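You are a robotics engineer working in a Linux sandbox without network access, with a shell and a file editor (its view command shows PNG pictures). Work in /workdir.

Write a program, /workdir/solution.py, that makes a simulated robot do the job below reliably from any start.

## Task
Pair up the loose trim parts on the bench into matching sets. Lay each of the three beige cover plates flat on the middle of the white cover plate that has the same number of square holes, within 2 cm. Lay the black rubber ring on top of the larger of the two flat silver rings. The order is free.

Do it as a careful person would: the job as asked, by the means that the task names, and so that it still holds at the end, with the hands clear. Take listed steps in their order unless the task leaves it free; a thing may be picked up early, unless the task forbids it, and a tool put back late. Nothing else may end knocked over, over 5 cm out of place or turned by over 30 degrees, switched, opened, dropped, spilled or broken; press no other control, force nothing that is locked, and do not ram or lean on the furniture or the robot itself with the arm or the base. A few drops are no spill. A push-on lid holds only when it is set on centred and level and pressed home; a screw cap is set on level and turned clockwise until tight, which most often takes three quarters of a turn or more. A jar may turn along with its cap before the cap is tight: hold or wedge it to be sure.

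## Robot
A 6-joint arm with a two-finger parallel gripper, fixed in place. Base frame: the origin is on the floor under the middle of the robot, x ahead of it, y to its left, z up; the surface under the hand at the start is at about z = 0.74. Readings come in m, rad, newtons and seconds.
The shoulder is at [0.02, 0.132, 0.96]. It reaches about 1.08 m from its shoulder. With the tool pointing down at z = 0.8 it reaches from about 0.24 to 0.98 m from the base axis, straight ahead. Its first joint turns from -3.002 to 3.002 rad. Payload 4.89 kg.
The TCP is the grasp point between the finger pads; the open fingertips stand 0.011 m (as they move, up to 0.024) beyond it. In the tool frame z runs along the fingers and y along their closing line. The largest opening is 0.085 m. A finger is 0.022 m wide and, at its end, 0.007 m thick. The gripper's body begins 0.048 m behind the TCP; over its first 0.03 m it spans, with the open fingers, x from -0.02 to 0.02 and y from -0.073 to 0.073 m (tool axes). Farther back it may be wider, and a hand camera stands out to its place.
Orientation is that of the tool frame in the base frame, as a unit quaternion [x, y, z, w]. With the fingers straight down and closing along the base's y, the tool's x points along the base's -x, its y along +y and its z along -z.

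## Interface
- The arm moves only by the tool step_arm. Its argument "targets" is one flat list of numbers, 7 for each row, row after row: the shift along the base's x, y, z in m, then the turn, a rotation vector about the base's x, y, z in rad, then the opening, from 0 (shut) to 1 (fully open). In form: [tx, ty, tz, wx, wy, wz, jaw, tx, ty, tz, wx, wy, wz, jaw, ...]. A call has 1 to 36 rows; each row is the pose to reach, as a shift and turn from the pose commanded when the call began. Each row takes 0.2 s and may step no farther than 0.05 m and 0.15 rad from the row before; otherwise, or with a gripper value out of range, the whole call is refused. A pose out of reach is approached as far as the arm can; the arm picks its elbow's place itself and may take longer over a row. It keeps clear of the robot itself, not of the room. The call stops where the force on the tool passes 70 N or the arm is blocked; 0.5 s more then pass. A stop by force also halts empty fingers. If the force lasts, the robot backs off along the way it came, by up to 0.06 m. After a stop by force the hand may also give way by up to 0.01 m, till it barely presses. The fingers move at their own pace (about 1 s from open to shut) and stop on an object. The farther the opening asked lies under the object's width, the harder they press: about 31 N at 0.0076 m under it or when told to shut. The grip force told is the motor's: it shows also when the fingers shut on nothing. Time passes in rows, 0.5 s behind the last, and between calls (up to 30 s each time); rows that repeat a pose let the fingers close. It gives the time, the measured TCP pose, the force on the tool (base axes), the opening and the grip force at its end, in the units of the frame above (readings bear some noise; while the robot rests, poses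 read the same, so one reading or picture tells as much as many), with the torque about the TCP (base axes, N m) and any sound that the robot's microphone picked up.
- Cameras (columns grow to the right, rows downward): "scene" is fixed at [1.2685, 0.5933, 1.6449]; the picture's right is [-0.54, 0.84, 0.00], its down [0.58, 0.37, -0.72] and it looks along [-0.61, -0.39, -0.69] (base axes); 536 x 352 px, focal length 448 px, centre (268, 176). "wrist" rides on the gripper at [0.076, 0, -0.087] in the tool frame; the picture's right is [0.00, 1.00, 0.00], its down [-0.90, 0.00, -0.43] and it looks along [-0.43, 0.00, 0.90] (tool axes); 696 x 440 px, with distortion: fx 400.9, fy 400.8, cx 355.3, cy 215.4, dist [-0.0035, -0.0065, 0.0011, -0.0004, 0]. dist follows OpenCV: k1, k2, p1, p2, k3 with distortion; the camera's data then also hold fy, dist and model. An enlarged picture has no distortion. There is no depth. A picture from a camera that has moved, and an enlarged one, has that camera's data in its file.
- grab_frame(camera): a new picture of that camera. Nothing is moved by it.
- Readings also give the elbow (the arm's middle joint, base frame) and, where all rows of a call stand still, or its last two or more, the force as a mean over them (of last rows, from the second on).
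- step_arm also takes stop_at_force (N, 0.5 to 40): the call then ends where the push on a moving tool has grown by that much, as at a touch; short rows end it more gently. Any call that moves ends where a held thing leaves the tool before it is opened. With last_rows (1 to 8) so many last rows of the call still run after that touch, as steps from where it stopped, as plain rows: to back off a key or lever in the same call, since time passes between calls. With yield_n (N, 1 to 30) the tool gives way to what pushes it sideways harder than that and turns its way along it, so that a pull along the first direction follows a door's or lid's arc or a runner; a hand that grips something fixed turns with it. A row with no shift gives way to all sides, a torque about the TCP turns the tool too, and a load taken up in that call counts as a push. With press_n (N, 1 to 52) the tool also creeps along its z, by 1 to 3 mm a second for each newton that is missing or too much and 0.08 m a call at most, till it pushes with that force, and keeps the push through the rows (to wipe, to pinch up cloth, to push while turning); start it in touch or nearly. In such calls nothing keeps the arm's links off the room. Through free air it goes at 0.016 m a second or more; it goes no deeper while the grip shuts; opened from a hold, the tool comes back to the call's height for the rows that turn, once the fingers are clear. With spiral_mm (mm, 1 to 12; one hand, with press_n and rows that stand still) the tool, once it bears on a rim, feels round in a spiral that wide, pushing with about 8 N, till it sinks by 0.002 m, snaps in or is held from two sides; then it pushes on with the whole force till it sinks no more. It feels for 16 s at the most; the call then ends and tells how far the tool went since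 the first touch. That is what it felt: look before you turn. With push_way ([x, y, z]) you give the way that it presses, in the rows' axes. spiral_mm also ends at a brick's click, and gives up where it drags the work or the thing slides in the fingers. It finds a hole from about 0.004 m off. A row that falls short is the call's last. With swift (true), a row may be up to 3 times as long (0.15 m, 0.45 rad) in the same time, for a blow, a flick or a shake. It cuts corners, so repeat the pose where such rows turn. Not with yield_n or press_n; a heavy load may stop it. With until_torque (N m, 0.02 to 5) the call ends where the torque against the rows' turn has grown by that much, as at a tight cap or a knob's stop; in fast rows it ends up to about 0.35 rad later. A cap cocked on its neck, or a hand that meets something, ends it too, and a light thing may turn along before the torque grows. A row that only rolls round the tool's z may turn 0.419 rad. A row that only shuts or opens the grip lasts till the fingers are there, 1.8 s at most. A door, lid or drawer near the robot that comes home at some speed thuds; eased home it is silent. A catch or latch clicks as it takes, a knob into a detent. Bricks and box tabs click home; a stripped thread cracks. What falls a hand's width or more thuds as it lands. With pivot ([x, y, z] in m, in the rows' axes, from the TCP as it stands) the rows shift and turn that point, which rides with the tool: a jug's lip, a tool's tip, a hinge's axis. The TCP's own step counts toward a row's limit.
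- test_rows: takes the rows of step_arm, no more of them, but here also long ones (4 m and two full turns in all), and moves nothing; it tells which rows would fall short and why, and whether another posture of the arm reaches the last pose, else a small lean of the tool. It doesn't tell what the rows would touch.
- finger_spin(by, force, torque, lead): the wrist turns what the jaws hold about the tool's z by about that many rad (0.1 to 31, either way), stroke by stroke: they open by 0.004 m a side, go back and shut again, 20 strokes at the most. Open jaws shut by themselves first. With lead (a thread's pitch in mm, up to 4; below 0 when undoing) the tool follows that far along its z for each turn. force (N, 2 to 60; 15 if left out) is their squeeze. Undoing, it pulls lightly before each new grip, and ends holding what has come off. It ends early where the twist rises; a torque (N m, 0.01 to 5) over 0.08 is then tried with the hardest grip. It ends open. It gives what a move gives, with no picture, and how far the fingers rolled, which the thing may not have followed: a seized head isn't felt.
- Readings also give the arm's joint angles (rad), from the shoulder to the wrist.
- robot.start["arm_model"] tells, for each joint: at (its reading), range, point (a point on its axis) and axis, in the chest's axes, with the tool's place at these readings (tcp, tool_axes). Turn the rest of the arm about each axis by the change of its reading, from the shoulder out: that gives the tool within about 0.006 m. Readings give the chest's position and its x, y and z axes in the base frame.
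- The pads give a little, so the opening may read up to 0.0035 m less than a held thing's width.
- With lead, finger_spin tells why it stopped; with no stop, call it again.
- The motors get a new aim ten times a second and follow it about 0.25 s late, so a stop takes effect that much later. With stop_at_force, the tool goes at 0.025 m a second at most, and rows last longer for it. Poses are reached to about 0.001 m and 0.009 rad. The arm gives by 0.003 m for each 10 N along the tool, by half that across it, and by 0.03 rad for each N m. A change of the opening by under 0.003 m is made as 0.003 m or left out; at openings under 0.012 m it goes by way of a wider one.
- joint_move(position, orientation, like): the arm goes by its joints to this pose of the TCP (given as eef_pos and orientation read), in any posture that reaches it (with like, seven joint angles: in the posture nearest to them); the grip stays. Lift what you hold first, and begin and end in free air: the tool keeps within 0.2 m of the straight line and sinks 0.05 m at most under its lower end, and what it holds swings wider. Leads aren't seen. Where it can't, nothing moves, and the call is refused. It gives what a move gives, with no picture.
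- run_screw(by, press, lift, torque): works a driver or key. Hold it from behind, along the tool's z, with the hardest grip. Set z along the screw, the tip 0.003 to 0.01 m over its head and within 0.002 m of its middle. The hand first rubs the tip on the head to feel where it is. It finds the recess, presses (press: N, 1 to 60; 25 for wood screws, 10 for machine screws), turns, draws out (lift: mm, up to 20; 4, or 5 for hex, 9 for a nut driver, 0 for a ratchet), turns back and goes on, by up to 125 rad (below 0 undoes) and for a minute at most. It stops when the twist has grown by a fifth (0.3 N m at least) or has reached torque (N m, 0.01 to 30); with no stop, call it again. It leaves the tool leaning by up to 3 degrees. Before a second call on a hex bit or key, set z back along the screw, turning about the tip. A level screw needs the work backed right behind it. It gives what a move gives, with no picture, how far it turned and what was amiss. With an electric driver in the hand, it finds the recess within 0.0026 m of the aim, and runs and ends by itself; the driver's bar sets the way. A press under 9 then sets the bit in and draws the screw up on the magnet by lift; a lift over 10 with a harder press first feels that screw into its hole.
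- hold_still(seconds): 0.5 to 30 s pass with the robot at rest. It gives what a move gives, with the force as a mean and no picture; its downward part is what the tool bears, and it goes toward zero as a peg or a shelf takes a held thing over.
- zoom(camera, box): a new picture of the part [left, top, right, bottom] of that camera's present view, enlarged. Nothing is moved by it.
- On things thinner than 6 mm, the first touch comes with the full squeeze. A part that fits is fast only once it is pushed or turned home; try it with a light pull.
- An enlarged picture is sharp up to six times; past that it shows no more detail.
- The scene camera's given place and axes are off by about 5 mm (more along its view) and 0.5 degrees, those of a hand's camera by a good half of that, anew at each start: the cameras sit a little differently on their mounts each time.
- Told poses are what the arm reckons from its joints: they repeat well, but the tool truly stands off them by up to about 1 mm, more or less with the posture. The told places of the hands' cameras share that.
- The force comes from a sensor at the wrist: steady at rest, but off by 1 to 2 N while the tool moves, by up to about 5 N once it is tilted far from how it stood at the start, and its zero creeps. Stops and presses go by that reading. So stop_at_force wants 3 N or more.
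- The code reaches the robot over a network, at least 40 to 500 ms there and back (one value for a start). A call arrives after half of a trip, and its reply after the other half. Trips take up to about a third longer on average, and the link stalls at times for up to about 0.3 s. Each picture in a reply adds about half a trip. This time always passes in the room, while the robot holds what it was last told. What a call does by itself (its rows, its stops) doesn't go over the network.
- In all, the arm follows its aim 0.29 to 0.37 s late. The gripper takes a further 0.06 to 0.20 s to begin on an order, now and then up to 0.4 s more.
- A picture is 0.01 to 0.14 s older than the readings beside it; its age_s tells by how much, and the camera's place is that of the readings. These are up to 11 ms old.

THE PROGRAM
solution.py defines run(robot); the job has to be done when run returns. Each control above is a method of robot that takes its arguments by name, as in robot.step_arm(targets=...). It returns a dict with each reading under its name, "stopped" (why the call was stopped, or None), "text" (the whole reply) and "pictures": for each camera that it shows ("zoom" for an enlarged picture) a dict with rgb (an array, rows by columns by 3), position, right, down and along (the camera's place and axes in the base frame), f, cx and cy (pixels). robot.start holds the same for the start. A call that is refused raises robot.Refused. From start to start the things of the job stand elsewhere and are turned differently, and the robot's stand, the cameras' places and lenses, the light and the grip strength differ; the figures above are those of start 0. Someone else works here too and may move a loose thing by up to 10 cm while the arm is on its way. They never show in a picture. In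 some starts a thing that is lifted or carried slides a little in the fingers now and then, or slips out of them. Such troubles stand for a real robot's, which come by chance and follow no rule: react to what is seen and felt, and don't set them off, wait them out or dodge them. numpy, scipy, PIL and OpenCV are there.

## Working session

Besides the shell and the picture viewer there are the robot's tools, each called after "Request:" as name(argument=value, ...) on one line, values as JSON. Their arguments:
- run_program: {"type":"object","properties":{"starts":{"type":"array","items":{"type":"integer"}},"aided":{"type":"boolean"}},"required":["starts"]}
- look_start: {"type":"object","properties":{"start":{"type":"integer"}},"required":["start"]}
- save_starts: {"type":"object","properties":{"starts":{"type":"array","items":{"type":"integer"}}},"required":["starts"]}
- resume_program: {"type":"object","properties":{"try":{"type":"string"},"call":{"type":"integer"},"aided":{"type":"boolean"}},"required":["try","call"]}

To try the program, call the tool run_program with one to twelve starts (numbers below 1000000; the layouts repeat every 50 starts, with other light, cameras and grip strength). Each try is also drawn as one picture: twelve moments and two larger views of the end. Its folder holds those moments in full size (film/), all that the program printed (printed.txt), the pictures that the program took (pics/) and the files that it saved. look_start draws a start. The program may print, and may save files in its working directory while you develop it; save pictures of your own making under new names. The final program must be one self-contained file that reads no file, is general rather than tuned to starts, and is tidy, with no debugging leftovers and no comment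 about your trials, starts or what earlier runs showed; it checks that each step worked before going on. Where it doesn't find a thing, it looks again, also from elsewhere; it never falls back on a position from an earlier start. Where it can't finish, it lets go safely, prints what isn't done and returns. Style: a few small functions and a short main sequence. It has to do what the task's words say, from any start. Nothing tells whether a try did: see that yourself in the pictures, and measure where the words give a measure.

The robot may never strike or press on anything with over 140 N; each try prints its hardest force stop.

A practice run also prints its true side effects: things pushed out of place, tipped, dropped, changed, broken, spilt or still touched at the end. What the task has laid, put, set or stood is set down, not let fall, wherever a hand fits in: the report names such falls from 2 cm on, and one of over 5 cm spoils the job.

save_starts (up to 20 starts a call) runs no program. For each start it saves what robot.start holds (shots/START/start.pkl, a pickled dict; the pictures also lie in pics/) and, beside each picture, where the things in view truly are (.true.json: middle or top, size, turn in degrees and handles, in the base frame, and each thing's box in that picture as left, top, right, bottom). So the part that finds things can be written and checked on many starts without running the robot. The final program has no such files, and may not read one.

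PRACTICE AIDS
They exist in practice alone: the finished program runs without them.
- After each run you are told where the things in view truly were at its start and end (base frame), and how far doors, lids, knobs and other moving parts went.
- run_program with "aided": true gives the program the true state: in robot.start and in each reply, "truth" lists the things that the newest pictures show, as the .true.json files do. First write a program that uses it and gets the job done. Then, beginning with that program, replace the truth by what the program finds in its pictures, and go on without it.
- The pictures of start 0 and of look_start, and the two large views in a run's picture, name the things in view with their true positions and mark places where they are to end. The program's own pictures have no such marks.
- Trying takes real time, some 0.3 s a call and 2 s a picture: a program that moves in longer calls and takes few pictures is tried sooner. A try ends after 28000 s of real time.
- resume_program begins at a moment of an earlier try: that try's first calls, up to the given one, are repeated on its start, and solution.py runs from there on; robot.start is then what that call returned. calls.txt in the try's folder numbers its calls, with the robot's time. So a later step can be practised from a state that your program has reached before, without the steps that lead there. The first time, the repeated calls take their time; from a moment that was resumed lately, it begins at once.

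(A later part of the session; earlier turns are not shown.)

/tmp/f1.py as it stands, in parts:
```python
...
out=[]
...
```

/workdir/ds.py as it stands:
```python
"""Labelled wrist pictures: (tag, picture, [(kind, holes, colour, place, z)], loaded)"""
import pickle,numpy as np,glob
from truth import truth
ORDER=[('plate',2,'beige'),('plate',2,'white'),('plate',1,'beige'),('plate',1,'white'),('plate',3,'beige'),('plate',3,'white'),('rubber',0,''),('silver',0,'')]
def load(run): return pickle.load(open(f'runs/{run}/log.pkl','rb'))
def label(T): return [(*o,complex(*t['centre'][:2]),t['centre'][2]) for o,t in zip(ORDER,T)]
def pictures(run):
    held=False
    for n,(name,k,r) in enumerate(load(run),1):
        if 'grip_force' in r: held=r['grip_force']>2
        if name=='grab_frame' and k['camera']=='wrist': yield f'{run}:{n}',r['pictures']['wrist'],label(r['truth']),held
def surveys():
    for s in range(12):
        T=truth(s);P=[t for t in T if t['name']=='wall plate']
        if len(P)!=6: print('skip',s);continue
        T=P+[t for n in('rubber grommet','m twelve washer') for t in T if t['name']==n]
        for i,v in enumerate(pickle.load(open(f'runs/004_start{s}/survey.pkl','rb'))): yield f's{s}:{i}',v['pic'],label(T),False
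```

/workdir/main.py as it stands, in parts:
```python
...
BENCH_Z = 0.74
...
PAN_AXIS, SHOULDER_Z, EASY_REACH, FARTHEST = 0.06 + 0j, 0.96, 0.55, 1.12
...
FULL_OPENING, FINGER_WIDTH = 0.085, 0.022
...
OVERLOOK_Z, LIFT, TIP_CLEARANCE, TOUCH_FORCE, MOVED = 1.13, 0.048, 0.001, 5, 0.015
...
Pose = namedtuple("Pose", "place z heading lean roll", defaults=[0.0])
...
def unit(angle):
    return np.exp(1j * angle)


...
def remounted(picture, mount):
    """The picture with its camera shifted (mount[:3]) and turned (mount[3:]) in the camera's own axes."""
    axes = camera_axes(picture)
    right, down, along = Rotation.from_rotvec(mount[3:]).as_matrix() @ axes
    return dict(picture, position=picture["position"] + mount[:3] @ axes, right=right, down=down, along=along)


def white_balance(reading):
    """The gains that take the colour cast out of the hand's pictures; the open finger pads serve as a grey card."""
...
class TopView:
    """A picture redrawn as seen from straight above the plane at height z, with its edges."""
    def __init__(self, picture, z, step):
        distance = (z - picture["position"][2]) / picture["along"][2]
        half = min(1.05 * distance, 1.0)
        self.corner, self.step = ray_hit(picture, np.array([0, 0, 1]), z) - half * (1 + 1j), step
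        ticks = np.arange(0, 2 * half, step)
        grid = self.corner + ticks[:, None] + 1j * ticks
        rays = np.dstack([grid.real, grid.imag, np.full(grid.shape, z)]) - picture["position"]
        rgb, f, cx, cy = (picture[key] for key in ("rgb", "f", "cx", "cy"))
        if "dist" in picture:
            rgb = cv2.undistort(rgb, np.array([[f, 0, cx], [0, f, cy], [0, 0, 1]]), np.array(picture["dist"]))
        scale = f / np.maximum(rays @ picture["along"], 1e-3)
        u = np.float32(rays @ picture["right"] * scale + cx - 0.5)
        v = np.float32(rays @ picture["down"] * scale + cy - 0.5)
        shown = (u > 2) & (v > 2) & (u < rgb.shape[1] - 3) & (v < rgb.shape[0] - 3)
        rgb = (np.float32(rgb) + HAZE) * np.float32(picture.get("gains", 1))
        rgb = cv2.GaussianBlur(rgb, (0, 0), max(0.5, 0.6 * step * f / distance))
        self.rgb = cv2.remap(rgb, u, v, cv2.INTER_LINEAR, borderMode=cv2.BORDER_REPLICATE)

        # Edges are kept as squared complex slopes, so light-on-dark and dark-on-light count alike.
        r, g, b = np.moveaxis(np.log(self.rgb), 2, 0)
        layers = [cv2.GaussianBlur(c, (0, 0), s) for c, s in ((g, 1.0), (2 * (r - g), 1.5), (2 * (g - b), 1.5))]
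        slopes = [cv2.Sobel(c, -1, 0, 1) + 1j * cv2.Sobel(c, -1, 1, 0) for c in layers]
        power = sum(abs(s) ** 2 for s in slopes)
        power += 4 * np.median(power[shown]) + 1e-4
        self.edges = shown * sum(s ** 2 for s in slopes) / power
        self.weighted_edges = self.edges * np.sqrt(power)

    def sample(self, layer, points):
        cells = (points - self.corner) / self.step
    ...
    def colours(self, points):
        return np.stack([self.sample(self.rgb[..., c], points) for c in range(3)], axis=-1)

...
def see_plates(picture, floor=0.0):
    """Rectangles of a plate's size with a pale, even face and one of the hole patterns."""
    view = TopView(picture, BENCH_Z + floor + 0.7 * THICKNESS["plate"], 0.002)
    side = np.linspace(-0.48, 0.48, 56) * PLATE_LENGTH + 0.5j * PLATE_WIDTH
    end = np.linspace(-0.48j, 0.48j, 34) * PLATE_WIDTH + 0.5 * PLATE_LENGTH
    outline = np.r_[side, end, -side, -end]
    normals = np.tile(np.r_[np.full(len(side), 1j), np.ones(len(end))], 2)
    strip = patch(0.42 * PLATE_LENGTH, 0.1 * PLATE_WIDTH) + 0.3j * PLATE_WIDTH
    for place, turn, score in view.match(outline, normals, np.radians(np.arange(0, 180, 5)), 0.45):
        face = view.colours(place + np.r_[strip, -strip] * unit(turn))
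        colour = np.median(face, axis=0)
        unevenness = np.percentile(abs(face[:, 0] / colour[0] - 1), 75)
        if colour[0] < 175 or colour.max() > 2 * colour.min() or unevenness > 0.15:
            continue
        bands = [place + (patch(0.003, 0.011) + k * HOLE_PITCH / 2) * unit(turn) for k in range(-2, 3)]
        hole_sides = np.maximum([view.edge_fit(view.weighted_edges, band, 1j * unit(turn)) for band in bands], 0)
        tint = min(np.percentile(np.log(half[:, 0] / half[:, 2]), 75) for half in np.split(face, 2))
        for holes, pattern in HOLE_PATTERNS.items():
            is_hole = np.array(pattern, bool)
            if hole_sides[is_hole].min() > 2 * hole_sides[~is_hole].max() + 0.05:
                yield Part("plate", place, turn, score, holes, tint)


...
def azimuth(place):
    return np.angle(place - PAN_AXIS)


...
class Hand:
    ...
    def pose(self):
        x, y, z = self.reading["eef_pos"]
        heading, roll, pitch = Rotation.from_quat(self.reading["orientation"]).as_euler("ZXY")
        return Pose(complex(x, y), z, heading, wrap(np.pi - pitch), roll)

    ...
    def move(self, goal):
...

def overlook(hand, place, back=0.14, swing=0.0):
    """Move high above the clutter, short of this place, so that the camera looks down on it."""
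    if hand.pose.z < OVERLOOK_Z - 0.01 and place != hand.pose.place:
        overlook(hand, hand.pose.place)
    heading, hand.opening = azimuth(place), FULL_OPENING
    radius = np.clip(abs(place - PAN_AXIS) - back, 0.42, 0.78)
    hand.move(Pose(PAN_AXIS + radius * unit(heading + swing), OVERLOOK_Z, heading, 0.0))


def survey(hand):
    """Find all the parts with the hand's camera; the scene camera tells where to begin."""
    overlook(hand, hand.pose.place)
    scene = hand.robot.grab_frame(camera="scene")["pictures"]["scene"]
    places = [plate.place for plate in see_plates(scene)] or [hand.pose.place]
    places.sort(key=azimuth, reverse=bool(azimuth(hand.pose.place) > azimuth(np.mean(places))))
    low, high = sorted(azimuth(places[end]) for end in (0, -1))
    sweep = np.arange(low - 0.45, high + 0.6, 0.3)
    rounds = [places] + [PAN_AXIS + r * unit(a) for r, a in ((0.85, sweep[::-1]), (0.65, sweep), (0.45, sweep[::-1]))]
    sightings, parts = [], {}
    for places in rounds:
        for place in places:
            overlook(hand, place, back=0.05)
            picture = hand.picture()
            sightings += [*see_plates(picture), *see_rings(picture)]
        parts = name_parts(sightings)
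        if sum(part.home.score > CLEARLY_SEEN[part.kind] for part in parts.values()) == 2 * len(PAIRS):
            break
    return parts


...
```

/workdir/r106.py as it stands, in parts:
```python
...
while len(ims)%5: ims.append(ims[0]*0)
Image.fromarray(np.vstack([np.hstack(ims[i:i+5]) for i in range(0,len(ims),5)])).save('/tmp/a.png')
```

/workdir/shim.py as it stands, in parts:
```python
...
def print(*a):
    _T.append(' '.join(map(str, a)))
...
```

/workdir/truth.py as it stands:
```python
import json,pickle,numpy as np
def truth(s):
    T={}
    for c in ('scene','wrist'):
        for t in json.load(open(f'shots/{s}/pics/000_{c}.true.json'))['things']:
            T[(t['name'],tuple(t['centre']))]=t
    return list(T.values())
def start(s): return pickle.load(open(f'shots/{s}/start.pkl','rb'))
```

```bash
cd /workdir && python - <<'E'
s=open('main.py').read()
old=s[s.index("        # Edges are kept as squared"):s.index("        power += 4")]
new='''        # Edges are kept as squared complex slopes, so light-on-dark and dark-on-light count alike.
        # Slopes of hue are turned down where the camera's grain would let them drown those of brightness.
        r, g, b = np.moveaxis(np.log(self.rgb), 2, 0)
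        layers = [cv2.GaussianBlur(layer, (0, 0), blur)
                  for layer, blur in (((2 * r + g + b) / 4, 1.0), (2 * (r - g), 1.5), (2 * (g - b), 1.5))]
        slopes = [cv2.Sobel(layer, -1, 0, 1) + 1j * cv2.Sobel(layer, -1, 1, 0) for layer in layers]
        grain = [np.median(abs(slope[shown])) + 1e-4 for slope in slopes]
        slopes[1:] = [slope * min(1, 0.4 * grain[0] / level) for slope, level in zip(slopes[1:], grain[1:])]
        power = sum(abs(slope) ** 2 for slope in slopes)
'''
s=s.replace(old,new).replace("sum(s ** 2 for s in slopes) / power","sum(slope ** 2 for slope in slopes) / power")
s=s.replace("if colour[0] < 175 or","if colour[0] < 150 or")
old=s[s.index("def overlook("):s.index("def survey(")]
new='''def overlook(hand, place, back=0.14, swing=0.0):
    """Move high above the clutter, short of this place or leaning back, so that the camera looks down on it."""
    if hand.pose.z < OVERLOOK_Z - 0.01 and place != hand.pose.place:
        overlook(hand, hand.pose.place)
    heading, hand.opening = azimuth(place), FULL_OPENING
    wanted = abs(place - PAN_AXIS) - back
    radius = np.clip(wanted, 0.42, 0.78)
    lean = np.clip((wanted - radius) / (OVERLOOK_Z - BENCH_Z), -0.35, 0.0)
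    hand.move(Pose(PAN_AXIS + radius * unit(heading + swing), OVERLOOK_Z, heading, lean))


'''
s=s.replace(old,new)
open('main.py','w').write(s)
E
awk 'length>120' main.py
cat > ev13.py <<'E'
"""replay every logged glance with old (v6) and new code: hits, misses, wrong"""
import glob,sys,os
os.environ['OMP_NUM_THREADS']='1'
import main,main_v6,cv2,collections
from main import *
from ds import *
from multiprocessing import Pool
cv2.setNumThreads(1)
def job(run):
    L=load(run);gains=None;out=[]
    for n,(name,k,r) in enumerate(L,1):
        if name=='step_arm': rd=r
        if name=='grab_frame' and k['camera']=='wrist':
            p=r['pictures']['wrist']
            if gains is None: gains=white_balance(dict(rd,pictures={'wrist':p}))
            if 'glance' not in k: continue
            kind,holes,_,_,_,floor=k['glance'][:6];T=label(r['truth']);p=remounted(p,k['mount'])
            for tag,M,q in(('old',main_v6,p),('new',main,dict(p,gains=gains))):
                S=list((M.see_plates if kind=='plate' else M.see_rings)(q,floor))
                for s in S:
                    d=min(abs(t[3]-s.place) for t in T if t[:2]==(s.kind,s.holes))
                    out.append((tag,run,n,s.kind,s.holes,float(d),float(s.score),complex(s.place),float(p['position'][2])))
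    return out
R=[d[5:] for p in sys.argv[1:] for d in sorted(glob.glob(f'runs/{p}_start*'))]
with Pool(2) as P: O=sum(P.map(job,R,1),[])
pickle.dump(O,open('/tmp/gl.pkl','wb'))
for kind in('plate','rubber','silver'):
    for tag in('old','new'):
        X=[o for o in O if o[0]==tag and o[3]==kind];t=[o for o in X if o[5]<.02];f=[o for o in X if o[5]>=.02]
        print(kind,tag,'true',len(t),'err med/p99',np.round(np.percentile([o[5] for o in t],[50,99])*1000,1),'score p5/50',np.round(np.percentile([o[6] for o in t],[5,50]),2),'false',len(f),[(o[1][-8:],o[2],o[4],round(o[5],2),round(o[6],2)) for o in sorted(f,key=lambda o:-o[6])[:6]])
E
(python ev13.py 023 010 011 > /tmp/ev13.txt 2>&1; python ev10.py same dark noise blue > /tmp/ev10.txt 2>&1; cat /tmp/ev13.txt; cut -c1-200 /tmp/ev10.txt)
```

```text
Still running in the background as job /tmp/bash_jobs.1000/ac8edc84f08c (pid 7401).
```

```bash
cat /tmp/ev13.txt; cat /tmp/ev10.txt
```

```text
/workdir/main.py:205: RuntimeWarning: invalid value encountered in divide
  tint = min(np.percentile(np.log(half[:, 0] / half[:, 2]), 75) for half in np.split(face, 2))
/workdir/main.py:205: RuntimeWarning: invalid value encountered in divide
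  tint = min(np.percentile(np.log(half[:, 0] / half[:, 2]), 75) for half in np.split(face, 2))
plate old true 1532 err med/p99 [1.4 8.6] score p5/50 [0.62 0.88] false 40 [('start106', 116, 1, 0.53, 0.79), ('_start58', 128, 1, 0.32, 0.78), ('_start58', 126, 1, 0.32, 0.72), ('_start58', 133, 1, 0.32, 0.72), ('_start58', 130, 1, 0.32, 0.69), ('start230', 82, 2, 0.25, 0.63)]
plate new true 1528 err med/p99 [1.4 8.6] score p5/50 [0.62 0.88] false 47 [('start106', 116, 1, 0.53, 0.78), ('_start58', 128, 1, 0.32, 0.73), ('_start58', 126, 1, 0.32, 0.7), ('_start58', 133, 1, 0.32, 0.69), ('_start58', 130, 1, 0.32, 0.68), ('start230', 82, 2, 0.25, 0.63)]
rubber old true 168 err med/p99 [2.7 5.5] score p5/50 [0.62 0.77] false 1 [('_start84', 113, 0, 0.09, 0.61)]
rubber new true 173 err med/p99 [2.7 5.6] score p5/50 [0.64 0.76] false 2 [('_start84', 113, 0, 0.09, 0.61), ('_start83', 109, 0, 0.09, 0.6)]
silver old true 78 err med/p99 [1.5 3.9] score p5/50 [0.81 0.97] false 3 [('start656', 133, 0, 0.24, 0.7), ('start656', 125, 0, 0.24, 0.7), ('start656', 106, 0, 0.24, 0.66)]
silver new true 82 err med/p99 [1.5 4.2] score p5/50 [0.8  0.97] false 6 [('start106', 225, 0, 0.24, 0.79), ('start106', 244, 0, 0.24, 0.78), ('start106', 283, 0, 0.24, 0.78), ('start656', 133, 0, 0.24, 0.71), ('start656', 125, 0, 0.24, 0.71), ('start656', 106, 0, 0.24, 0.67)]
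```

```bash
cd /workdir && cut -c1-200 /tmp/ev10.txt | grep -v -i "warning\|tint = "; sed -i 's/for c in range(3)\], axis=-1)$/for c in range(3)], axis=-1).clip(min=1)/' main.py && grep -n "clip(min" main.py; python - <<'E'
import pickle,numpy as np,cv2
from main import *
from ds import *
from PIL import Image
O=pickle.load(open('/tmp/gl.pkl','rb'))
F=[o for o in O if o[0]=='new' and o[5]>=.02]
F=[o for o in F if o[3]!='plate']+sorted([o for o in F if o[3]=='plate'],key=lambda o:-o[6])[:16]
ims=[];cache={}
for o in sorted(F,key=lambda o:o[1]):
    if o[1] not in cache: cache={o[1]:load(o[1])}
    name,k,r=cache[o[1]][o[2]-1];p=remounted(r['pictures']['wrist'],k['mount'])
    v=TopView(p,.745,.001);t=np.arange(-.085,.085,.001);g=o[7]+t[:,None]+1j*t
    im=np.uint8(np.clip(v.colours(g.ravel()).reshape(len(t),len(t),3)-20,0,255)).copy()
    cv2.putText(im,f'{o[1][9:]}:{o[2]} {o[3][0]}{o[4]} {o[6]:.2f}',(2,12),0,.42,(0,255,0));ims.append(im)
while len(ims)%8: ims.append(ims[0]*0)
Image.fromarray(np.vstack([np.hstack(ims[i:i+8]) for i in range(0,len(ims),8)])).save('/tmp/a.png')
E
```

```text
same true/false sightings [[602, 123, 118], [6, 0, 0]]
     009_start20 n8 missing ['beige 2-hole plate'] wrong [] unsure []
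dark true/false sightings [[594, 124, 118], [5, 0, 0]]
     009_start20 n8 missing ['beige 2-hole plate', 'beige 3-hole plate'] wrong [] unsure []
noise true/false sightings [[598, 87, 116], [4, 0, 0]]
     009_start20 n8 missing ['beige 2-hole plate'] wrong [] unsure []
     009_start6 n6 missing [] wrong [] unsure [('rubber ring', 0.65)]
     010_start68 n6 missing [] wrong [] unsure [('rubber ring', 0.63)]
     010_start69 n5 missing [] wrong [] unsure [('rubber ring', 0.67)]
     010_start80 n6 missing [] wrong [] unsure [('rubber ring', 0.66)]
     010_start83 n6 missing [] wrong [] unsure [('rubber ring', 0.64)]
     012_start107 n6 missing [] wrong [] unsure [('rubber ring', 0.66)]
blue true/false sightings [[603, 117, 113], [7, 0, 0]]
     009_start20 n8 missing ['beige 2-hole plate'] wrong [] unsure []
     009_start5 n6 missing ['beige 2-hole plate'] wrong [] unsure []
     010_start58 n8 missing ['beige 3-hole plate'] wrong [] unsure []
     010_start83 n6 missing ['beige 2-hole plate'] wrong [] unsure []
     012_start104 n6 missing ['beige 1-hole plate', 'beige 3-hole plate'] wrong [] unsure []
151:        return np.stack([self.sample(self.rgb[..., c], points) for c in range(3)], axis=-1).clip(min=1)
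```

View /tmp/a.png

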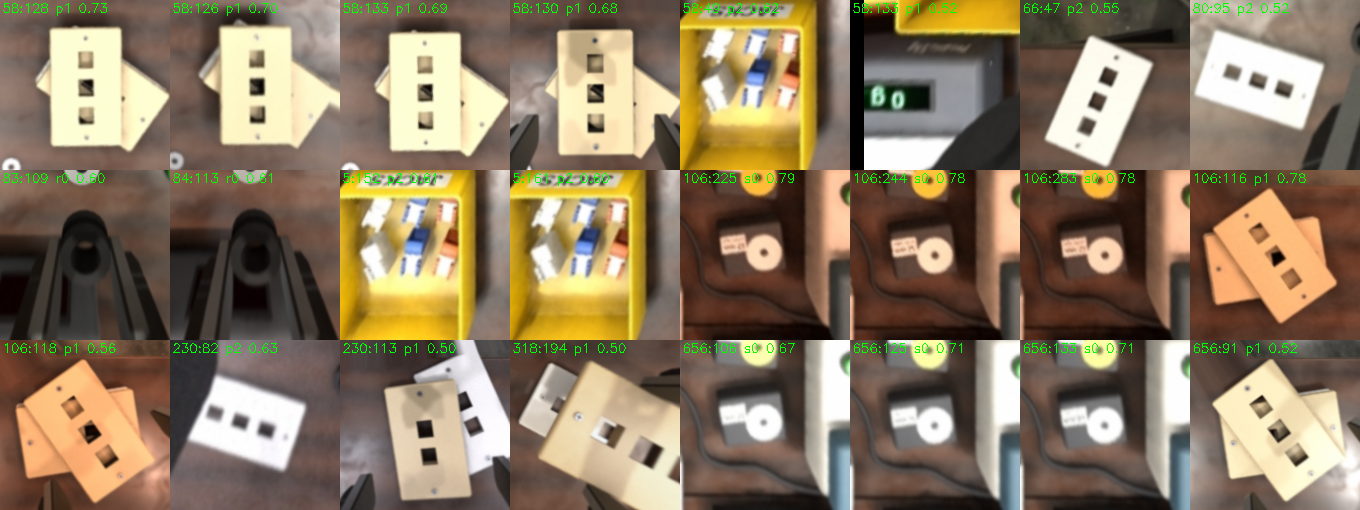

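```bash
cd /workdir && cp main.py main_v7.py && cat main.py shim.py > solution.py
```

```text
(no output)
```

Request:
run_program(starts=[106,356,323,214,209,317,35,220], aided=true)

```text
start 106: the program ran to its end; ended at 302 s after 141 calls; force stops 0; side effects: none; picture: runs/024_start106/film.png
truly, at the start (base frame, m): wall plate middle [0.426, -0.342, 0.743], turned 0.0 degrees; wall plate middle [0.375, 0.249, 0.743], turned 9.0 degrees; wall plate middle [0.613, 0.105, 0.743], turned 10.0 degrees; wall plate middle [0.432, 0.79, 0.743], turned 164.0 degrees; wall plate middle [0.344, 0.486, 0.743], turned -10.0 degrees; wall plate middle [0.426, -0.175, 0.743], turned -133.0 degrees; rubber grommet middle [0.533, 0.286, 0.745], turned 55.0 degrees; m twelve washer middle [0.792, 0.482, 0.741], turned -105.0 degrees; m six washer middle [0.655, 0.23, 0.741], turned -90.0 degrees; lithium cell middle [0.618, -0.07, 0.749], turned -83.0 degrees; lithium cell middle [0.662, -0.07, 0.749], turned -88.0 degrees; insert press power switch middle [0.784, 0.272, 0.795], turned to -24.0 degrees (shut -24.0, open 24.0); lithium cell middle [0.706, -0.07, 0.749], turned -93.0 degrees; insert press handle middle [0.853, 0.34, 0.957], slid to -0.0 (shut 0.0, open 0.062); lithium cell middle [0.75, -0.07, 0.749], turned -98.0 degrees; keystone jack middle [0.616, -0.17, 0.755], turned -98.0 degrees
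truly, at the end (base frame, m): wall plate middle [0.377, 0.246, 0.75], turned -171.0 degrees; wall plate middle [0.375, 0.249, 0.743], turned 9.0 degrees; wall plate middle [0.434, 0.791, 0.75], turned 164.0 degrees; wall plate middle [0.432, 0.79, 0.743], turned 164.0 degrees; wall plate middle [0.363, 0.33, 0.752], turned -40.0 degrees; wall plate middle [0.426, -0.175, 0.743], turned -133.0 degrees; rubber grommet middle [0.533, 0.286, 0.745], turned 55.0 degrees; m twelve washer middle [0.792, 0.482, 0.741], turned -105.0 degrees; white test lead middle [0.601, 0.624, 0.743]; green test lead middle [0.671, 0.624, 0.743]
truly, parts that move: insert press power switch turns from -24 (shut) to 24 (open) degrees: -24 at the start, -24 to -24 on the way, -24 at the end; insert press handle slides from 0 (shut) to 62 (open) mm: -0 at the start, -0 to -0 on the way, -0 at the end; cable tester test button slides from 0 (shut) to 3 (open) mm: -0 at the start, -0 to -0 on the way, -0 at the end; white lead second plug latch tab turns from 0 (shut) to 7 (open) degrees: -0 at the start, -0 to -0 on the way, -0 at the end

start 356: the program ran to its end; ended at 239 s after 121 calls; force stops 0; side effects: none; picture: runs/024_start356/film.png
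truly, at the start (base frame, m): wall plate middle [0.426, -0.342, 0.743], turned 0.0 degrees; wall plate middle [0.375, 0.249, 0.743], turned 9.0 degrees; wall plate middle [0.613, 0.105, 0.743], turned 10.0 degrees; wall plate middle [0.432, 0.79, 0.743], turned 164.0 degrees; wall plate middle [0.344, 0.486, 0.743], turned -10.0 degrees; wall plate middle [0.426, -0.175, 0.743], turned -133.0 degrees; rubber grommet middle [0.533, 0.286, 0.745], turned 55.0 degrees; m twelve washer middle [0.792, 0.482, 0.741], turned -105.0 degrees; keystone jack middle [0.616, -0.17, 0.755], turned -98.0 degrees; keystone jack middle [0.617, -0.201, 0.755], turned -107.0 degrees; keystone jack middle [0.668, -0.172, 0.755], turned -108.0 degrees; keystone jack middle [0.666, -0.205, 0.755], turned -97.0 degrees; keystone jack middle [0.621, -0.238, 0.755], turned -114.0 degrees; jacks bin middle [0.665, -0.21, 0.762], turned -90.0 degrees; keystone jack middle [0.67, -0.241, 0.755], turned -65.0 degrees; lithium cell middle [0.618, -0.07, 0.749], turned -83.0 degrees
truly, at the end (base frame, m): wall plate middle [0.376, 0.248, 0.75], turned -171.0 degrees; wall plate middle [0.375, 0.249, 0.743], turned 9.0 degrees; wall plate middle [0.432, 0.789, 0.75], turned 165.0 degrees; wall plate middle [0.432, 0.79, 0.743], turned 164.0 degrees; wall plate middle [0.428, -0.176, 0.75], turned -133.0 degrees; wall plate middle [0.426, -0.175, 0.743], turned -133.0 degrees; rubber grommet middle [0.791, 0.481, 0.748], turned 57.0 degrees; m twelve washer middle [0.792, 0.482, 0.741], turned -105.0 degrees
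truly, parts that move: insert press handle slides from 0 (shut) to 62 (open) mm: -0 at the start, -0 to -0 on the way, -0 at the end; insert press power switch turns from -24 (shut) to 24 (open) degrees: -24 at the start, -24 to -24 on the way, -24 at the end; white lead second plug latch tab turns from 0 (shut) to 7 (open) degrees: -0 at the start, -0 to -0 on the way, -0 at the end; label printer print button slides from 0 (shut) to 3 (open) mm: -0 at the start, -0 to -0 on the way, -0 at the end; cable tester test button slides from 0 (shut) to 3 (open) mm: -0 at the start, -0 to -0 on the way, -0 at the end; cable tester power switch turns from -24 (shut) to 24 (open) degrees: -24 at the start, -24 to -24 on the way, -24 at the end

start 323: the program ran to its end; ended at 392 s after 188 calls; force stops 0; side effects: none; picture: runs/024_start323/film.png
truly, at the start (base frame, m): wall plate middle [0.75, -0.355, 0.743], turned 0.0 degrees; wall plate middle [0.707, 0.184, 0.743], turned 43.0 degrees; wall plate middle [0.834, 0.01, 0.743], turned 10.0 degrees; wall plate middle [0.627, 0.701, 0.743], turned 119.0 degrees; wall plate middle [0.735, 0.427, 0.743], turned -10.0 degrees; wall plate middle [0.658, -0.136, 0.743], turned 175.0 degrees; rubber grommet middle [0.796, -0.23, 0.745], turned 135.0 degrees; m twelve washer middle [0.798, 0.114, 0.741], turned -97.0 degrees; white test lead middle [0.851, 0.474, 0.743]
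truly, at the end (base frame, m): wall plate middle [0.708, 0.183, 0.75], turned 43.0 degrees; wall plate middle [0.707, 0.184, 0.743], turned 43.0 degrees; wall plate middle [0.628, 0.699, 0.75], turned 119.0 degrees; wall plate middle [0.626, 0.701, 0.743], turned 119.0 degrees; wall plate middle [0.66, -0.137, 0.75], turned 175.0 degrees; wall plate middle [0.658, -0.136, 0.743], turned 174.0 degrees; rubber grommet middle [0.796, 0.113, 0.748], turned 161.0 degrees; m twelve washer middle [0.798, 0.114, 0.741], turned -97.0 degrees
truly, parts that move: insert press handle slides from 0 (shut) to 62 (open) mm: -0 at the start, -0 to -0 on the way, -0 at the end; insert press power switch turns from -24 (shut) to 24 (open) degrees: -24 at the start, -24 to -24 on the way, -24 at the end; cable tester test button slides from 0 (shut) to 3 (open) mm: -0 at the start, -0 to -0 on the way, -0 at the end

start 214: the program ran to its end; ended at 248 s after 126 calls; force stops 0; side effects: none; picture: runs/024_start214/film.png
truly, at the start (base frame, m): wall plate middle [0.892, -0.163, 0.743], turned 0.0 degrees; wall plate middle [0.788, 0.064, 0.743], turned 22.0 degrees; wall plate middle [0.664, 0.037, 0.743], turned 10.0 degrees; wall plate middle [0.796, 0.518, 0.743], turned 33.0 degrees; wall plate middle [0.677, 0.351, 0.743], turned -10.0 degrees; wall plate middle [0.684, -0.117, 0.743], turned 24.0 degrees; rubber grommet middle [0.824, -0.222, 0.745], turned 121.0 degrees; m twelve washer middle [0.772, 0.407, 0.741], turned 20.0 degrees
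truly, at the end (base frame, m): wall plate middle [0.788, 0.062, 0.75], turned 22.0 degrees; wall plate middle [0.788, 0.064, 0.743], turned 22.0 degrees; wall plate middle [0.795, 0.515, 0.75], turned 34.0 degrees; wall plate middle [0.796, 0.518, 0.743], turned 33.0 degrees; wall plate middle [0.685, -0.12, 0.75], turned -156.0 degrees; wall plate middle [0.684, -0.117, 0.743], turned 24.0 degrees; rubber grommet middle [0.771, 0.406, 0.748], turned 167.0 degrees; m twelve washer middle [0.772, 0.407, 0.741], turned 20.0 degrees
truly, parts that move: insert press power switch turns from -24 (shut) to 24 (open) degrees: -24 at the start, -24 to -24 on the way, -24 at the end; white lead second plug latch tab turns from 0 (shut) to 7 (open) degrees: -0 at the start, -0 to -0 on the way, -0 at the end; white lead first plug latch tab turns from 0 (shut) to 7 (open) degrees: -0 at the start, -0 to -0 on the way, -0 at the end; green lead second plug latch tab turns from 0 (shut) to 7 (open) degrees: -0 at the start, -0 to -0 on the way, -0 at the end; green lead first plug latch tab turns from 0 (shut) to 7 (open) degrees: -0 at the start, -0 to -0 on the way, -0 at the end; insert press handle slides from 0 (shut) to 62 (open) mm: -0 at the start, -0 to -0 on the way, -0 at the end; cell tester test button slides from 0 (shut) to 3 (open) mm: -0 at the start, -0 to -0 on the way, -0 at the end; cable tester test button slides from 0 (shut) to 3 (open) mm: -0 at the start, -0 to -0 on the way, -0 at the end

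start 209: the program ran to its end; ended at 237 s after 119 calls; force stops 0; side effects: none; picture: runs/024_start209/film.png
truly, at the start (base frame, m): wall plate middle [0.816, -0.166, 0.743], turned 0.0 degrees; wall plate middle [0.639, 0.136, 0.743], turned -179.0 degrees; wall plate middle [0.764, -0.001, 0.743], turned 10.0 degrees; wall plate middle [0.774, 0.481, 0.743], turned -95.0 degrees; wall plate middle [0.76, 0.299, 0.743], turned -10.0 degrees; wall plate middle [0.697, -0.137, 0.743], turned 3.0 degrees; rubber grommet middle [0.745, 0.149, 0.745], turned -168.0 degrees; m twelve washer middle [0.917, 0.204, 0.741], turned -65.0 degrees; lithium cell middle [0.918, -0.22, 0.749], turned -83.0 degrees; keystone jack middle [0.916, -0.32, 0.755], turned -98.0 degrees; keystone jack middle [0.917, -0.351, 0.755], turned -107.0 degrees; lithium cell middle [0.962, -0.22, 0.749], turned -88.0 degrees; m six washer middle [0.85, 0.08, 0.741], turned -90.0 degrees
truly, at the end (base frame, m): wall plate middle [0.639, 0.135, 0.75], turned -179.0 degrees; wall plate middle [0.639, 0.136, 0.743], turned -179.0 degrees; wall plate middle [0.774, 0.48, 0.75], turned 85.0 degrees; wall plate middle [0.774, 0.481, 0.743], turned -95.0 degrees; wall plate middle [0.697, -0.138, 0.75], turned -177.0 degrees; wall plate middle [0.697, -0.137, 0.743], turned 3.0 degrees; rubber grommet middle [0.916, 0.204, 0.748], turned -166.0 degrees; m twelve washer middle [0.917, 0.204, 0.741], turned -65.0 degrees
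truly, parts that move: insert press power switch turns from -24 (shut) to 24 (open) degrees: -24 at the start, -24 to -24 on the way, -24 at the end; insert press handle slides from 0 (shut) to 62 (open) mm: -0 at the start, -0 to -0 on the way, -0 at the end

start 317: the program ran to its end; ended at 227 s after 115 calls; force stops 0; side effects: none; picture: runs/024_start317/film.png
truly, at the start (base frame, m): wall plate middle [0.854, -0.43, 0.743], turned 0.0 degrees; wall plate middle [0.805, 0.083, 0.743], turned -94.0 degrees; wall plate middle [0.973, -0.093, 0.743], turned 10.0 degrees; wall plate middle [0.79, 0.638, 0.743], turned 122.0 degrees; wall plate middle [0.994, 0.178, 0.743], turned -10.0 degrees; wall plate middle [0.87, -0.276, 0.743], turned 60.0 degrees; rubber grommet middle [0.93, -0.185, 0.744], turned 82.0 degrees; m twelve washer middle [0.92, 0.114, 0.741], turned 48.0 degrees
truly, at the end (base frame, m): wall plate middle [0.804, 0.082, 0.75], turned 86.0 degrees; wall plate middle [0.805, 0.083, 0.743], turned -94.0 degrees; wall plate middle [0.79, 0.636, 0.75], turned 122.0 degrees; wall plate middle [0.79, 0.638, 0.743], turned 122.0 degrees; wall plate middle [0.871, -0.278, 0.75], turned -120.0 degrees; wall plate middle [0.87, -0.276, 0.743], turned 60.0 degrees; rubber grommet middle [0.918, 0.113, 0.748], turned 101.0 degrees; m twelve washer middle [0.92, 0.114, 0.741], turned 48.0 degrees
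truly, parts that move: insert press handle slides from 0 (shut) to 62 (open) mm: -0 at the start, -0 to -0 on the way, -0 at the end; insert press power switch turns from -24 (shut) to 24 (open) degrees: -24 at the start, -24 to -24 on the way, -24 at the end; cable tester power switch turns from -24 (shut) to 24 (open) degrees: -24 at the start, -24 to -24 on the way, -24 at the end; cable tester test button slides from 0 (shut) to 3 (open) mm: -0 at the start, -0 to -0 on the way, -0 at the end; white lead second plug latch tab turns from 0 (shut) to 7 (open) degrees: -0 at the start, -0 to -0 on the way, -0 at the end; white lead first plug latch tab turns from 0 (shut) to 7 (open) degrees: -0 at the start, -0 to -0 on the way, -0 at the end; green lead second plug latch tab turns from 0 (shut) to 7 (open) degrees: -0 at the start, -0 to -0 on the way, -0 at the end; label printer print button slides from 0 (shut) to 3 (open) mm: -0 at the start, -0 to -0 on the way, -0 at the end

start 35: the program ran to its end; ended at 260 s after 119 calls; force stops 0; side effects: none; picture: runs/024_start35/film.png
truly, at the start (base frame, m): wall plate middle [0.713, -0.552, 0.743], turned 0.0 degrees; wall plate middle [0.619, -0.002, 0.743], turned -36.0 degrees; wall plate middle [0.7, -0.216, 0.743], turned 10.0 degrees; wall plate middle [0.621, 0.544, 0.743], turned -173.0 degrees; wall plate middle [0.72, 0.255, 0.743], turned -10.0 degrees; wall plate middle [0.702, -0.41, 0.743], turned -59.0 degrees; rubber grommet middle [0.953, -0.072, 0.745], turned 77.0 degrees; m twelve washer middle [0.926, 0.222, 0.741], turned -87.0 degrees
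truly, at the end (base frame, m): wall plate middle [0.62, -0.004, 0.75], turned 144.0 degrees; wall plate middle [0.619, -0.002, 0.743], turned -36.0 degrees; wall plate middle [0.621, 0.542, 0.75], turned -173.0 degrees; wall plate middle [0.621, 0.544, 0.743], turned -173.0 degrees; wall plate middle [0.703, -0.41, 0.75], turned -59.0 degrees; wall plate middle [0.702, -0.41, 0.743], turned -59.0 degrees; rubber grommet middle [0.925, 0.221, 0.748], turned 96.0 degrees; m twelve washer middle [0.926, 0.222, 0.741], turned -87.0 degrees
truly, parts that move: insert press handle slides from 0 (shut) to 62 (open) mm: -0 at the start, -0 to -0 on the way, -0 at the end; insert press power switch turns from -24 (shut) to 24 (open) degrees: -24 at the start, -24 to -24 on the way, -24 at the end; cell tester test button slides from 0 (shut) to 3 (open) mm: -0 at the start, -0 to -0 on the way, -0 at the end

start 220: the program ran to its end; ended at 278 s after 131 calls; force stops 0; side effects: none; picture: runs/024_start220/film.png
truly, at the start (base frame, m): wall plate middle [0.038, -0.808, 0.743], turned -45.0 degrees; wall plate middle [0.511, -0.349, 0.743], turned 69.0 degrees; wall plate middle [0.4, -0.286, 0.743], turned -35.0 degrees; wall plate middle [0.734, 0.051, 0.743], turned -162.0 degrees; wall plate middle [0.513, -0.119, 0.743], turned -55.0 degrees; wall plate middle [0.192, -0.48, 0.743], turned 80.0 degrees; rubber grommet middle [0.412, -0.435, 0.745], turned -105.0 degrees; m twelve washer middle [0.83, -0.442, 0.741], turned 108.0 degrees; keystone jack middle [0.245, -0.768, 0.755], turned -143.0 degrees; lithium cell middle [0.317, -0.699, 0.749], turned -128.0 degrees; keystone jack middle [0.224, -0.791, 0.755], turned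 -152.0 degrees; keystone jack middle [0.201, -0.819, 0.755], turned -159.0 degrees; lithium cell middle [0.348, -0.73, 0.749], turned -133.0 degrees; keystone jack middle [0.28, -0.806, 0.755], turned -153.0 degrees; keystone jack middle [0.256, -0.828, 0.755], turned -142.0 degrees; jacks bin middle [0.251, -0.831, 0.762], turned -135.0 degrees
truly, at the end (base frame, m): wall plate middle [0.51, -0.349, 0.75], turned 68.0 degrees; wall plate middle [0.511, -0.349, 0.743], turned 69.0 degrees; wall plate middle [0.734, 0.052, 0.75], turned 18.0 degrees; wall plate middle [0.734, 0.051, 0.743], turned -162.0 degrees; wall plate middle [0.19, -0.48, 0.75], turned -100.0 degrees; wall plate middle [0.192, -0.48, 0.743], turned 80.0 degrees; rubber grommet middle [0.829, -0.441, 0.748], turned -106.0 degrees; m twelve washer middle [0.83, -0.442, 0.741], turned 108.0 degrees; insert press handle middle [0.773, -0.575, 0.957], slid to -0.0 (shut 0.0, open 0.062); insert press power switch middle [0.676, -0.574, 0.795], turned to -24.0 degrees (shut -24.0, open 24.0); m six washer middle [0.553, -0.51, 0.741], turned -135.0 degrees; white test lead middle [0.796, -0.195, 0.743]
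truly, parts that move: insert press handle slides from 0 (shut) to 62 (open) mm: -0 at the start, -0 to -0 on the way, -0 at the end; insert press power switch turns from -24 (shut) to 24 (open) degrees: -24 at the start, -24 to -24 on the way, -24 at the end; cable tester test button slides from 0 (shut) to 3 (open) mm: -0 at the start, -0 to -0 on the way, -0 at the end; label printer power switch turns from -24 (shut) to 24 (open) degrees: -24 at the start, -24 to -24 on the way, -24 at the end; cable tester power switch turns from -24 (shut) to 24 (open) degrees: -24 at the start, -24 to -24 on the way, -24 at the end; white lead first plug latch tab turns from 0 (shut) to 7 (open) degrees: -0 at the start, -0 to -0 on the way, -0 at the end; green lead first plug latch tab turns from 0 (shut) to 7 (open) degrees: -0 at the start, -0 to -0 on the way, -0 at the end; label printer print button slides from 0 (shut) to 3 (open) mm: -0 at the start, -0 to -0 on the way, -0 at the end
```

```bash
cd /workdir && python rep.py 024 | grep -v moved | cut -c1-240 | sed 's/np.float64//g'; tail -32 runs/024_start106/trace.txt | cut -c1-260; for d in runs/024_*; do grep survey $d/trace.txt | awk '{printf "%s/%s ", $(NF-1), $NF} END {print ""}'; done
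```

```text
== 024_start35 calls 119 t=260 ['6 [-0.2  0.3 -3.8] [0.07 0.   0.27] 0.29'] parts 8
     end mm [2.0, 2.2, 1.0, 1.4] z [0.75, 0.75, 0.75, 0.748] tilt [0, 0, 0, 0] glance err med 1.2 worst [(2.6, 92), (3.2, 94)] missed []
== 024_start106 calls 140 t=302 ['6 [-1.1  2.   1.7] [0.16 0.06 0.11] 0.22'] parts 8
     1 x The beige 1-hole plate: it slipped out of the fingers.
     1 x The beige 2-hole plate: it slipped out of the fingers.
     1 x The beige 3-hole plate: it slipped out of the fingers.
     1 x The beige 3-hole plate: the fingers did not get round it.
     1 x Not done: the rubber ring on the large silver ring.
     1 x Not done: the beige 1-hole plate on the white 1-hole plate.
     1 x Not done: the beige 2-hole plate on the white 2-hole plate.
     1 x Not done: the beige 3-hole plate on the white 3-hole plate.
     end mm [2.2, 3.6, 508.9, 324.8] z [0.75, 0.75, 0.752, 0.745] tilt [0, 0, 8, 0] glance err med 1.5 worst [(2.3, 134), (2.4, 67)] missed [69]
== 024_start209 calls 119 t=237 ['6 [-1.1 -1.4 -4.4] [ 0.02 -0.05  0.03] 0.36'] parts 8
     end mm [1.0, 1.0, 1.0, 1.0] z [0.75, 0.75, 0.75, 0.748] tilt [0, 0, 0, 0] glance err med 1.5 worst [(2.4, 95), (2.5, 114)] missed []
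== 024_start214 calls 126 t=248 ['6 [ 3.5  3.5 -6.9] [-0.24 -0.26 -0.26] 0.19'] parts 8
     1 x The beige 2-hole plate: the fingers did not get round it.
     end mm [3.2, 2.0, 3.2, 1.4] z [0.75, 0.75, 0.75, 0.748] tilt [0, 0, 0, 0] glance err med 1.2 worst [(2.8, 123), (3.1, 125)] missed []
== 024_start220 calls 131 t=278 ['6 [ 0.3 -2.9 -0.7] [ 0.12  0.05 -0.05] 0.26'] parts 8
     end mm [1.0, 1.0, 2.0, 1.4] z [0.75, 0.75, 0.75, 0.748] tilt [0, 0, 0, 0] glance err med 1.4 worst [(5.8, 115), (6.3, 128)] missed [113, 126]
== 024_start317 calls 115 t=227 ['6 [-2.4  1.   3.9] [0.02 0.17 0.01] 0.09'] parts 8
     end mm [2.0, 1.4, 2.2, 2.2] z [0.75, 0.75, 0.75, 0.748] tilt [0, 0, 0, 0] glance err med 1.8 worst [(3.4, 112), (3.6, 106)] missed []
== 024_start323 calls 188 t=392 ['6 [-0.7 -0.4 -4.8] [ 0.01 -0.19 -0.11] 0.23'] parts 8
     2 x The beige 1-hole plate: it slipped out of the fingers.
     2 x sticks out 1
     1 x put aside plate 1
     1 x The beige 3-hole plate: it slipped out of the fingers.
     end mm [2.8, 1.4, 2.2, 2.2] z [0.75, 0.75, 0.75, 0.748] tilt [0, 0, 0, 0] glance err med 1.9 worst [(4.6, 61), (4.8, 145)] missed [45, 47, 49, 51, 53, 59, 63, 66, 100, 135, 137, 139, 141]
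== 024_start356 calls 121 t=239 ['6 [ 0.1 -1.2  6.7] [-0.1   0.06  0.09] 0.35'] parts 8
     end mm [1.0, 1.4, 2.2, 1.4] z [0.75, 0.75, 0.75, 0.748] tilt [0, 0, 0, 0] glance err med 1.5 worst [(2.7, 93), (2.7, 120)] missed [108, 118]
  [115] t=250.5 [0.3721 0.2659 0.8053] w=0.0616 g=0.0 F=[0.3, -0.4, -0.1] 
  [116] t=251.8 [0.3719 0.2658 0.8148] w=0.0616 g=0.0 F=[0.4, -0.3, -0.8] 
  [117] t=255.0 [0.3793 0.2725 1.1298] w=0.0852 g=0.1 F=[1.5, -0.9, 0.0] 
  [118] t=258.9 [ 0.4395 -0.1814  1.1303] w=0.0852 g=0.1 F=[1.3, 0.5, -1.3] 
  [119] glance plate3 True (0.4277-0.1747j) 136.6 partner (0.372+0.2658j)
  [120] t=263.9 [0.3794 0.2734 1.1294] w=0.0852 g=0.0 F=[1.2, -1.3, 0.3] 
  [121] glance plate3b True (0.3639+0.3312j) 49.0 partner (0.4277-0.1747j)
  [122] t=268.2 [0.364  0.3308 0.8057] w=0.0784 g=0.2 F=[0.2, -0.1, 0.2] 
  [123] glance plate3b True (0.3642+0.3314j) 48.5 partner (0.4277-0.1747j)
  [124] t=269.9 [0.3649 0.3315 0.8046] w=0.0784 g=0.1 F=[0.5, -0.3, 0.3] 
  [125] t=272.7 [0.3648 0.3315 0.7659] w=0.0784 g=0.1 F=[0.5, 0.1, 0.3] stopped in row 10: the force on the tool changed by as much as was ask
The beige 3-hole plate: the fingers did not get round it.
  [126] t=274.2 [0.3649 0.3316 0.7659] w=0.0784 g=0.8 F=[0.4, -0.3, 0.4] 
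  [127] t=275.4 [0.3648 0.3316 0.8111] w=0.0784 g=0.1 F=[1.5, 0.0, 0.1] 
  [128] t=278.5 [0.3434 0.3091 1.1303] w=0.0852 g=0.0 F=[1.0, -1.0, -1.1] 
  [129] t=282.6 [ 0.4395 -0.181   1.1295] w=0.0852 g=0.1 F=[1.0, 0.2, -1.3] 
  [130] glance plate3 True (0.4277-0.1748j) 136.7 partner (0.3642+0.3314j)
  [131] t=287.7 [0.3441 0.3105 1.1297] w=0.0852 g=0.1 F=[1.2, -0.8, -0.4] 
  [132] glance plate3b True (0.3647+0.3315j) 49.4 partner (0.4277-0.1748j)
  [133] t=291.9 [0.3645 0.3307 0.8057] w=0.0813 g=0.1 F=[0.7, -0.6, 0.6] 
  [134] glance plate3b True (0.3643+0.3319j) 48.6 partner (0.4277-0.1748j)
  [135] t=293.7 [0.3647 0.3322 0.8048] w=0.0813 g=0.1 F=[0.3, 0.0, 0.1] 
  [136] t=296.6 [0.365  0.3319 0.765 ] w=0.0816 g=0.4 F=[0.1, 0.2, 2.8] stopped in row 10: the force on the tool changed by as much as was ask
  [137] t=297.9 [0.3644 0.3325 0.7752] w=0.0813 g=0.0 F=[0.4, -0.5, -0.5] 
  [138] t=299.2 [0.3647 0.3321 0.7713] w=0.0816 g=0.9 F=[0.6, 1.4, 1.7] stopped in row 3: the force on the tool changed by as much as was aske
Stopping: row 1 steps farther than a row can; nothing moved
  [139] t=301.0 [0.3647 0.3321 0.7718] w=0.0816 g=0.1 F=[0.4, 1.2, 1.8] 
  [140] t=302.2 [0.365  0.3319 0.8148] w=0.0813 g=0.1 F=[0.4, 0.3, -0.8] 
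Not done: the rubber ring on the large silver ring.
Not done: the beige 1-hole plate on the white 1-hole plate.
Not done: the beige 2-hole plate on the white 2-hole plate.
Not done: the beige 3-hole plate on the white 3-hole plate.
2.0/0.29 1.47/0.38 2.29/0.34 1.33/0.0 1.04/0.0 1.47/-0.05 0.79/-0.04 1.0/-0.04 
3.77/0.14 2.31/0.11 2.29/0.11 4.75/0.0 2.06/0.0 1.13/-0.07 2.23/-0.07 2.98/-0.07 
1.57/0.29 1.84/0.28 2.25/0.28 3.41/0.0 1.38/0.0 0.9/0.02 2.91/0.01 1.69/0.01 
1.71/0.23 0.59/0.12 1.5/0.25 2.56/0.0 1.54/0.0 1.41/-0.03 3.24/-0.03 1.47/-0.03 
2.13/0.2 1.67/0.17 1.67/0.22 2.55/0.0 1.03/0.0 0.39/-0.01 1.71/-0.01 2.42/-0.01 
1.86/0.19 1.05/0.2 1.85/0.08 3.39/0.0 0.93/0.0 1.32/-0.14 1.37/-0.12 0.83/-0.11 
1.54/0.31 2.02/0.3 1.93/0.3 1.79/0.0 1.41/0.0 2.31/0.02 0.8/-0.02 2.38/0.02 
1.87/0.32 1.37/0.31 1.47/0.32 1.41/0.0 0.95/0.0 1.39/0.11 0.78/0.07 0.92/0.08 
```

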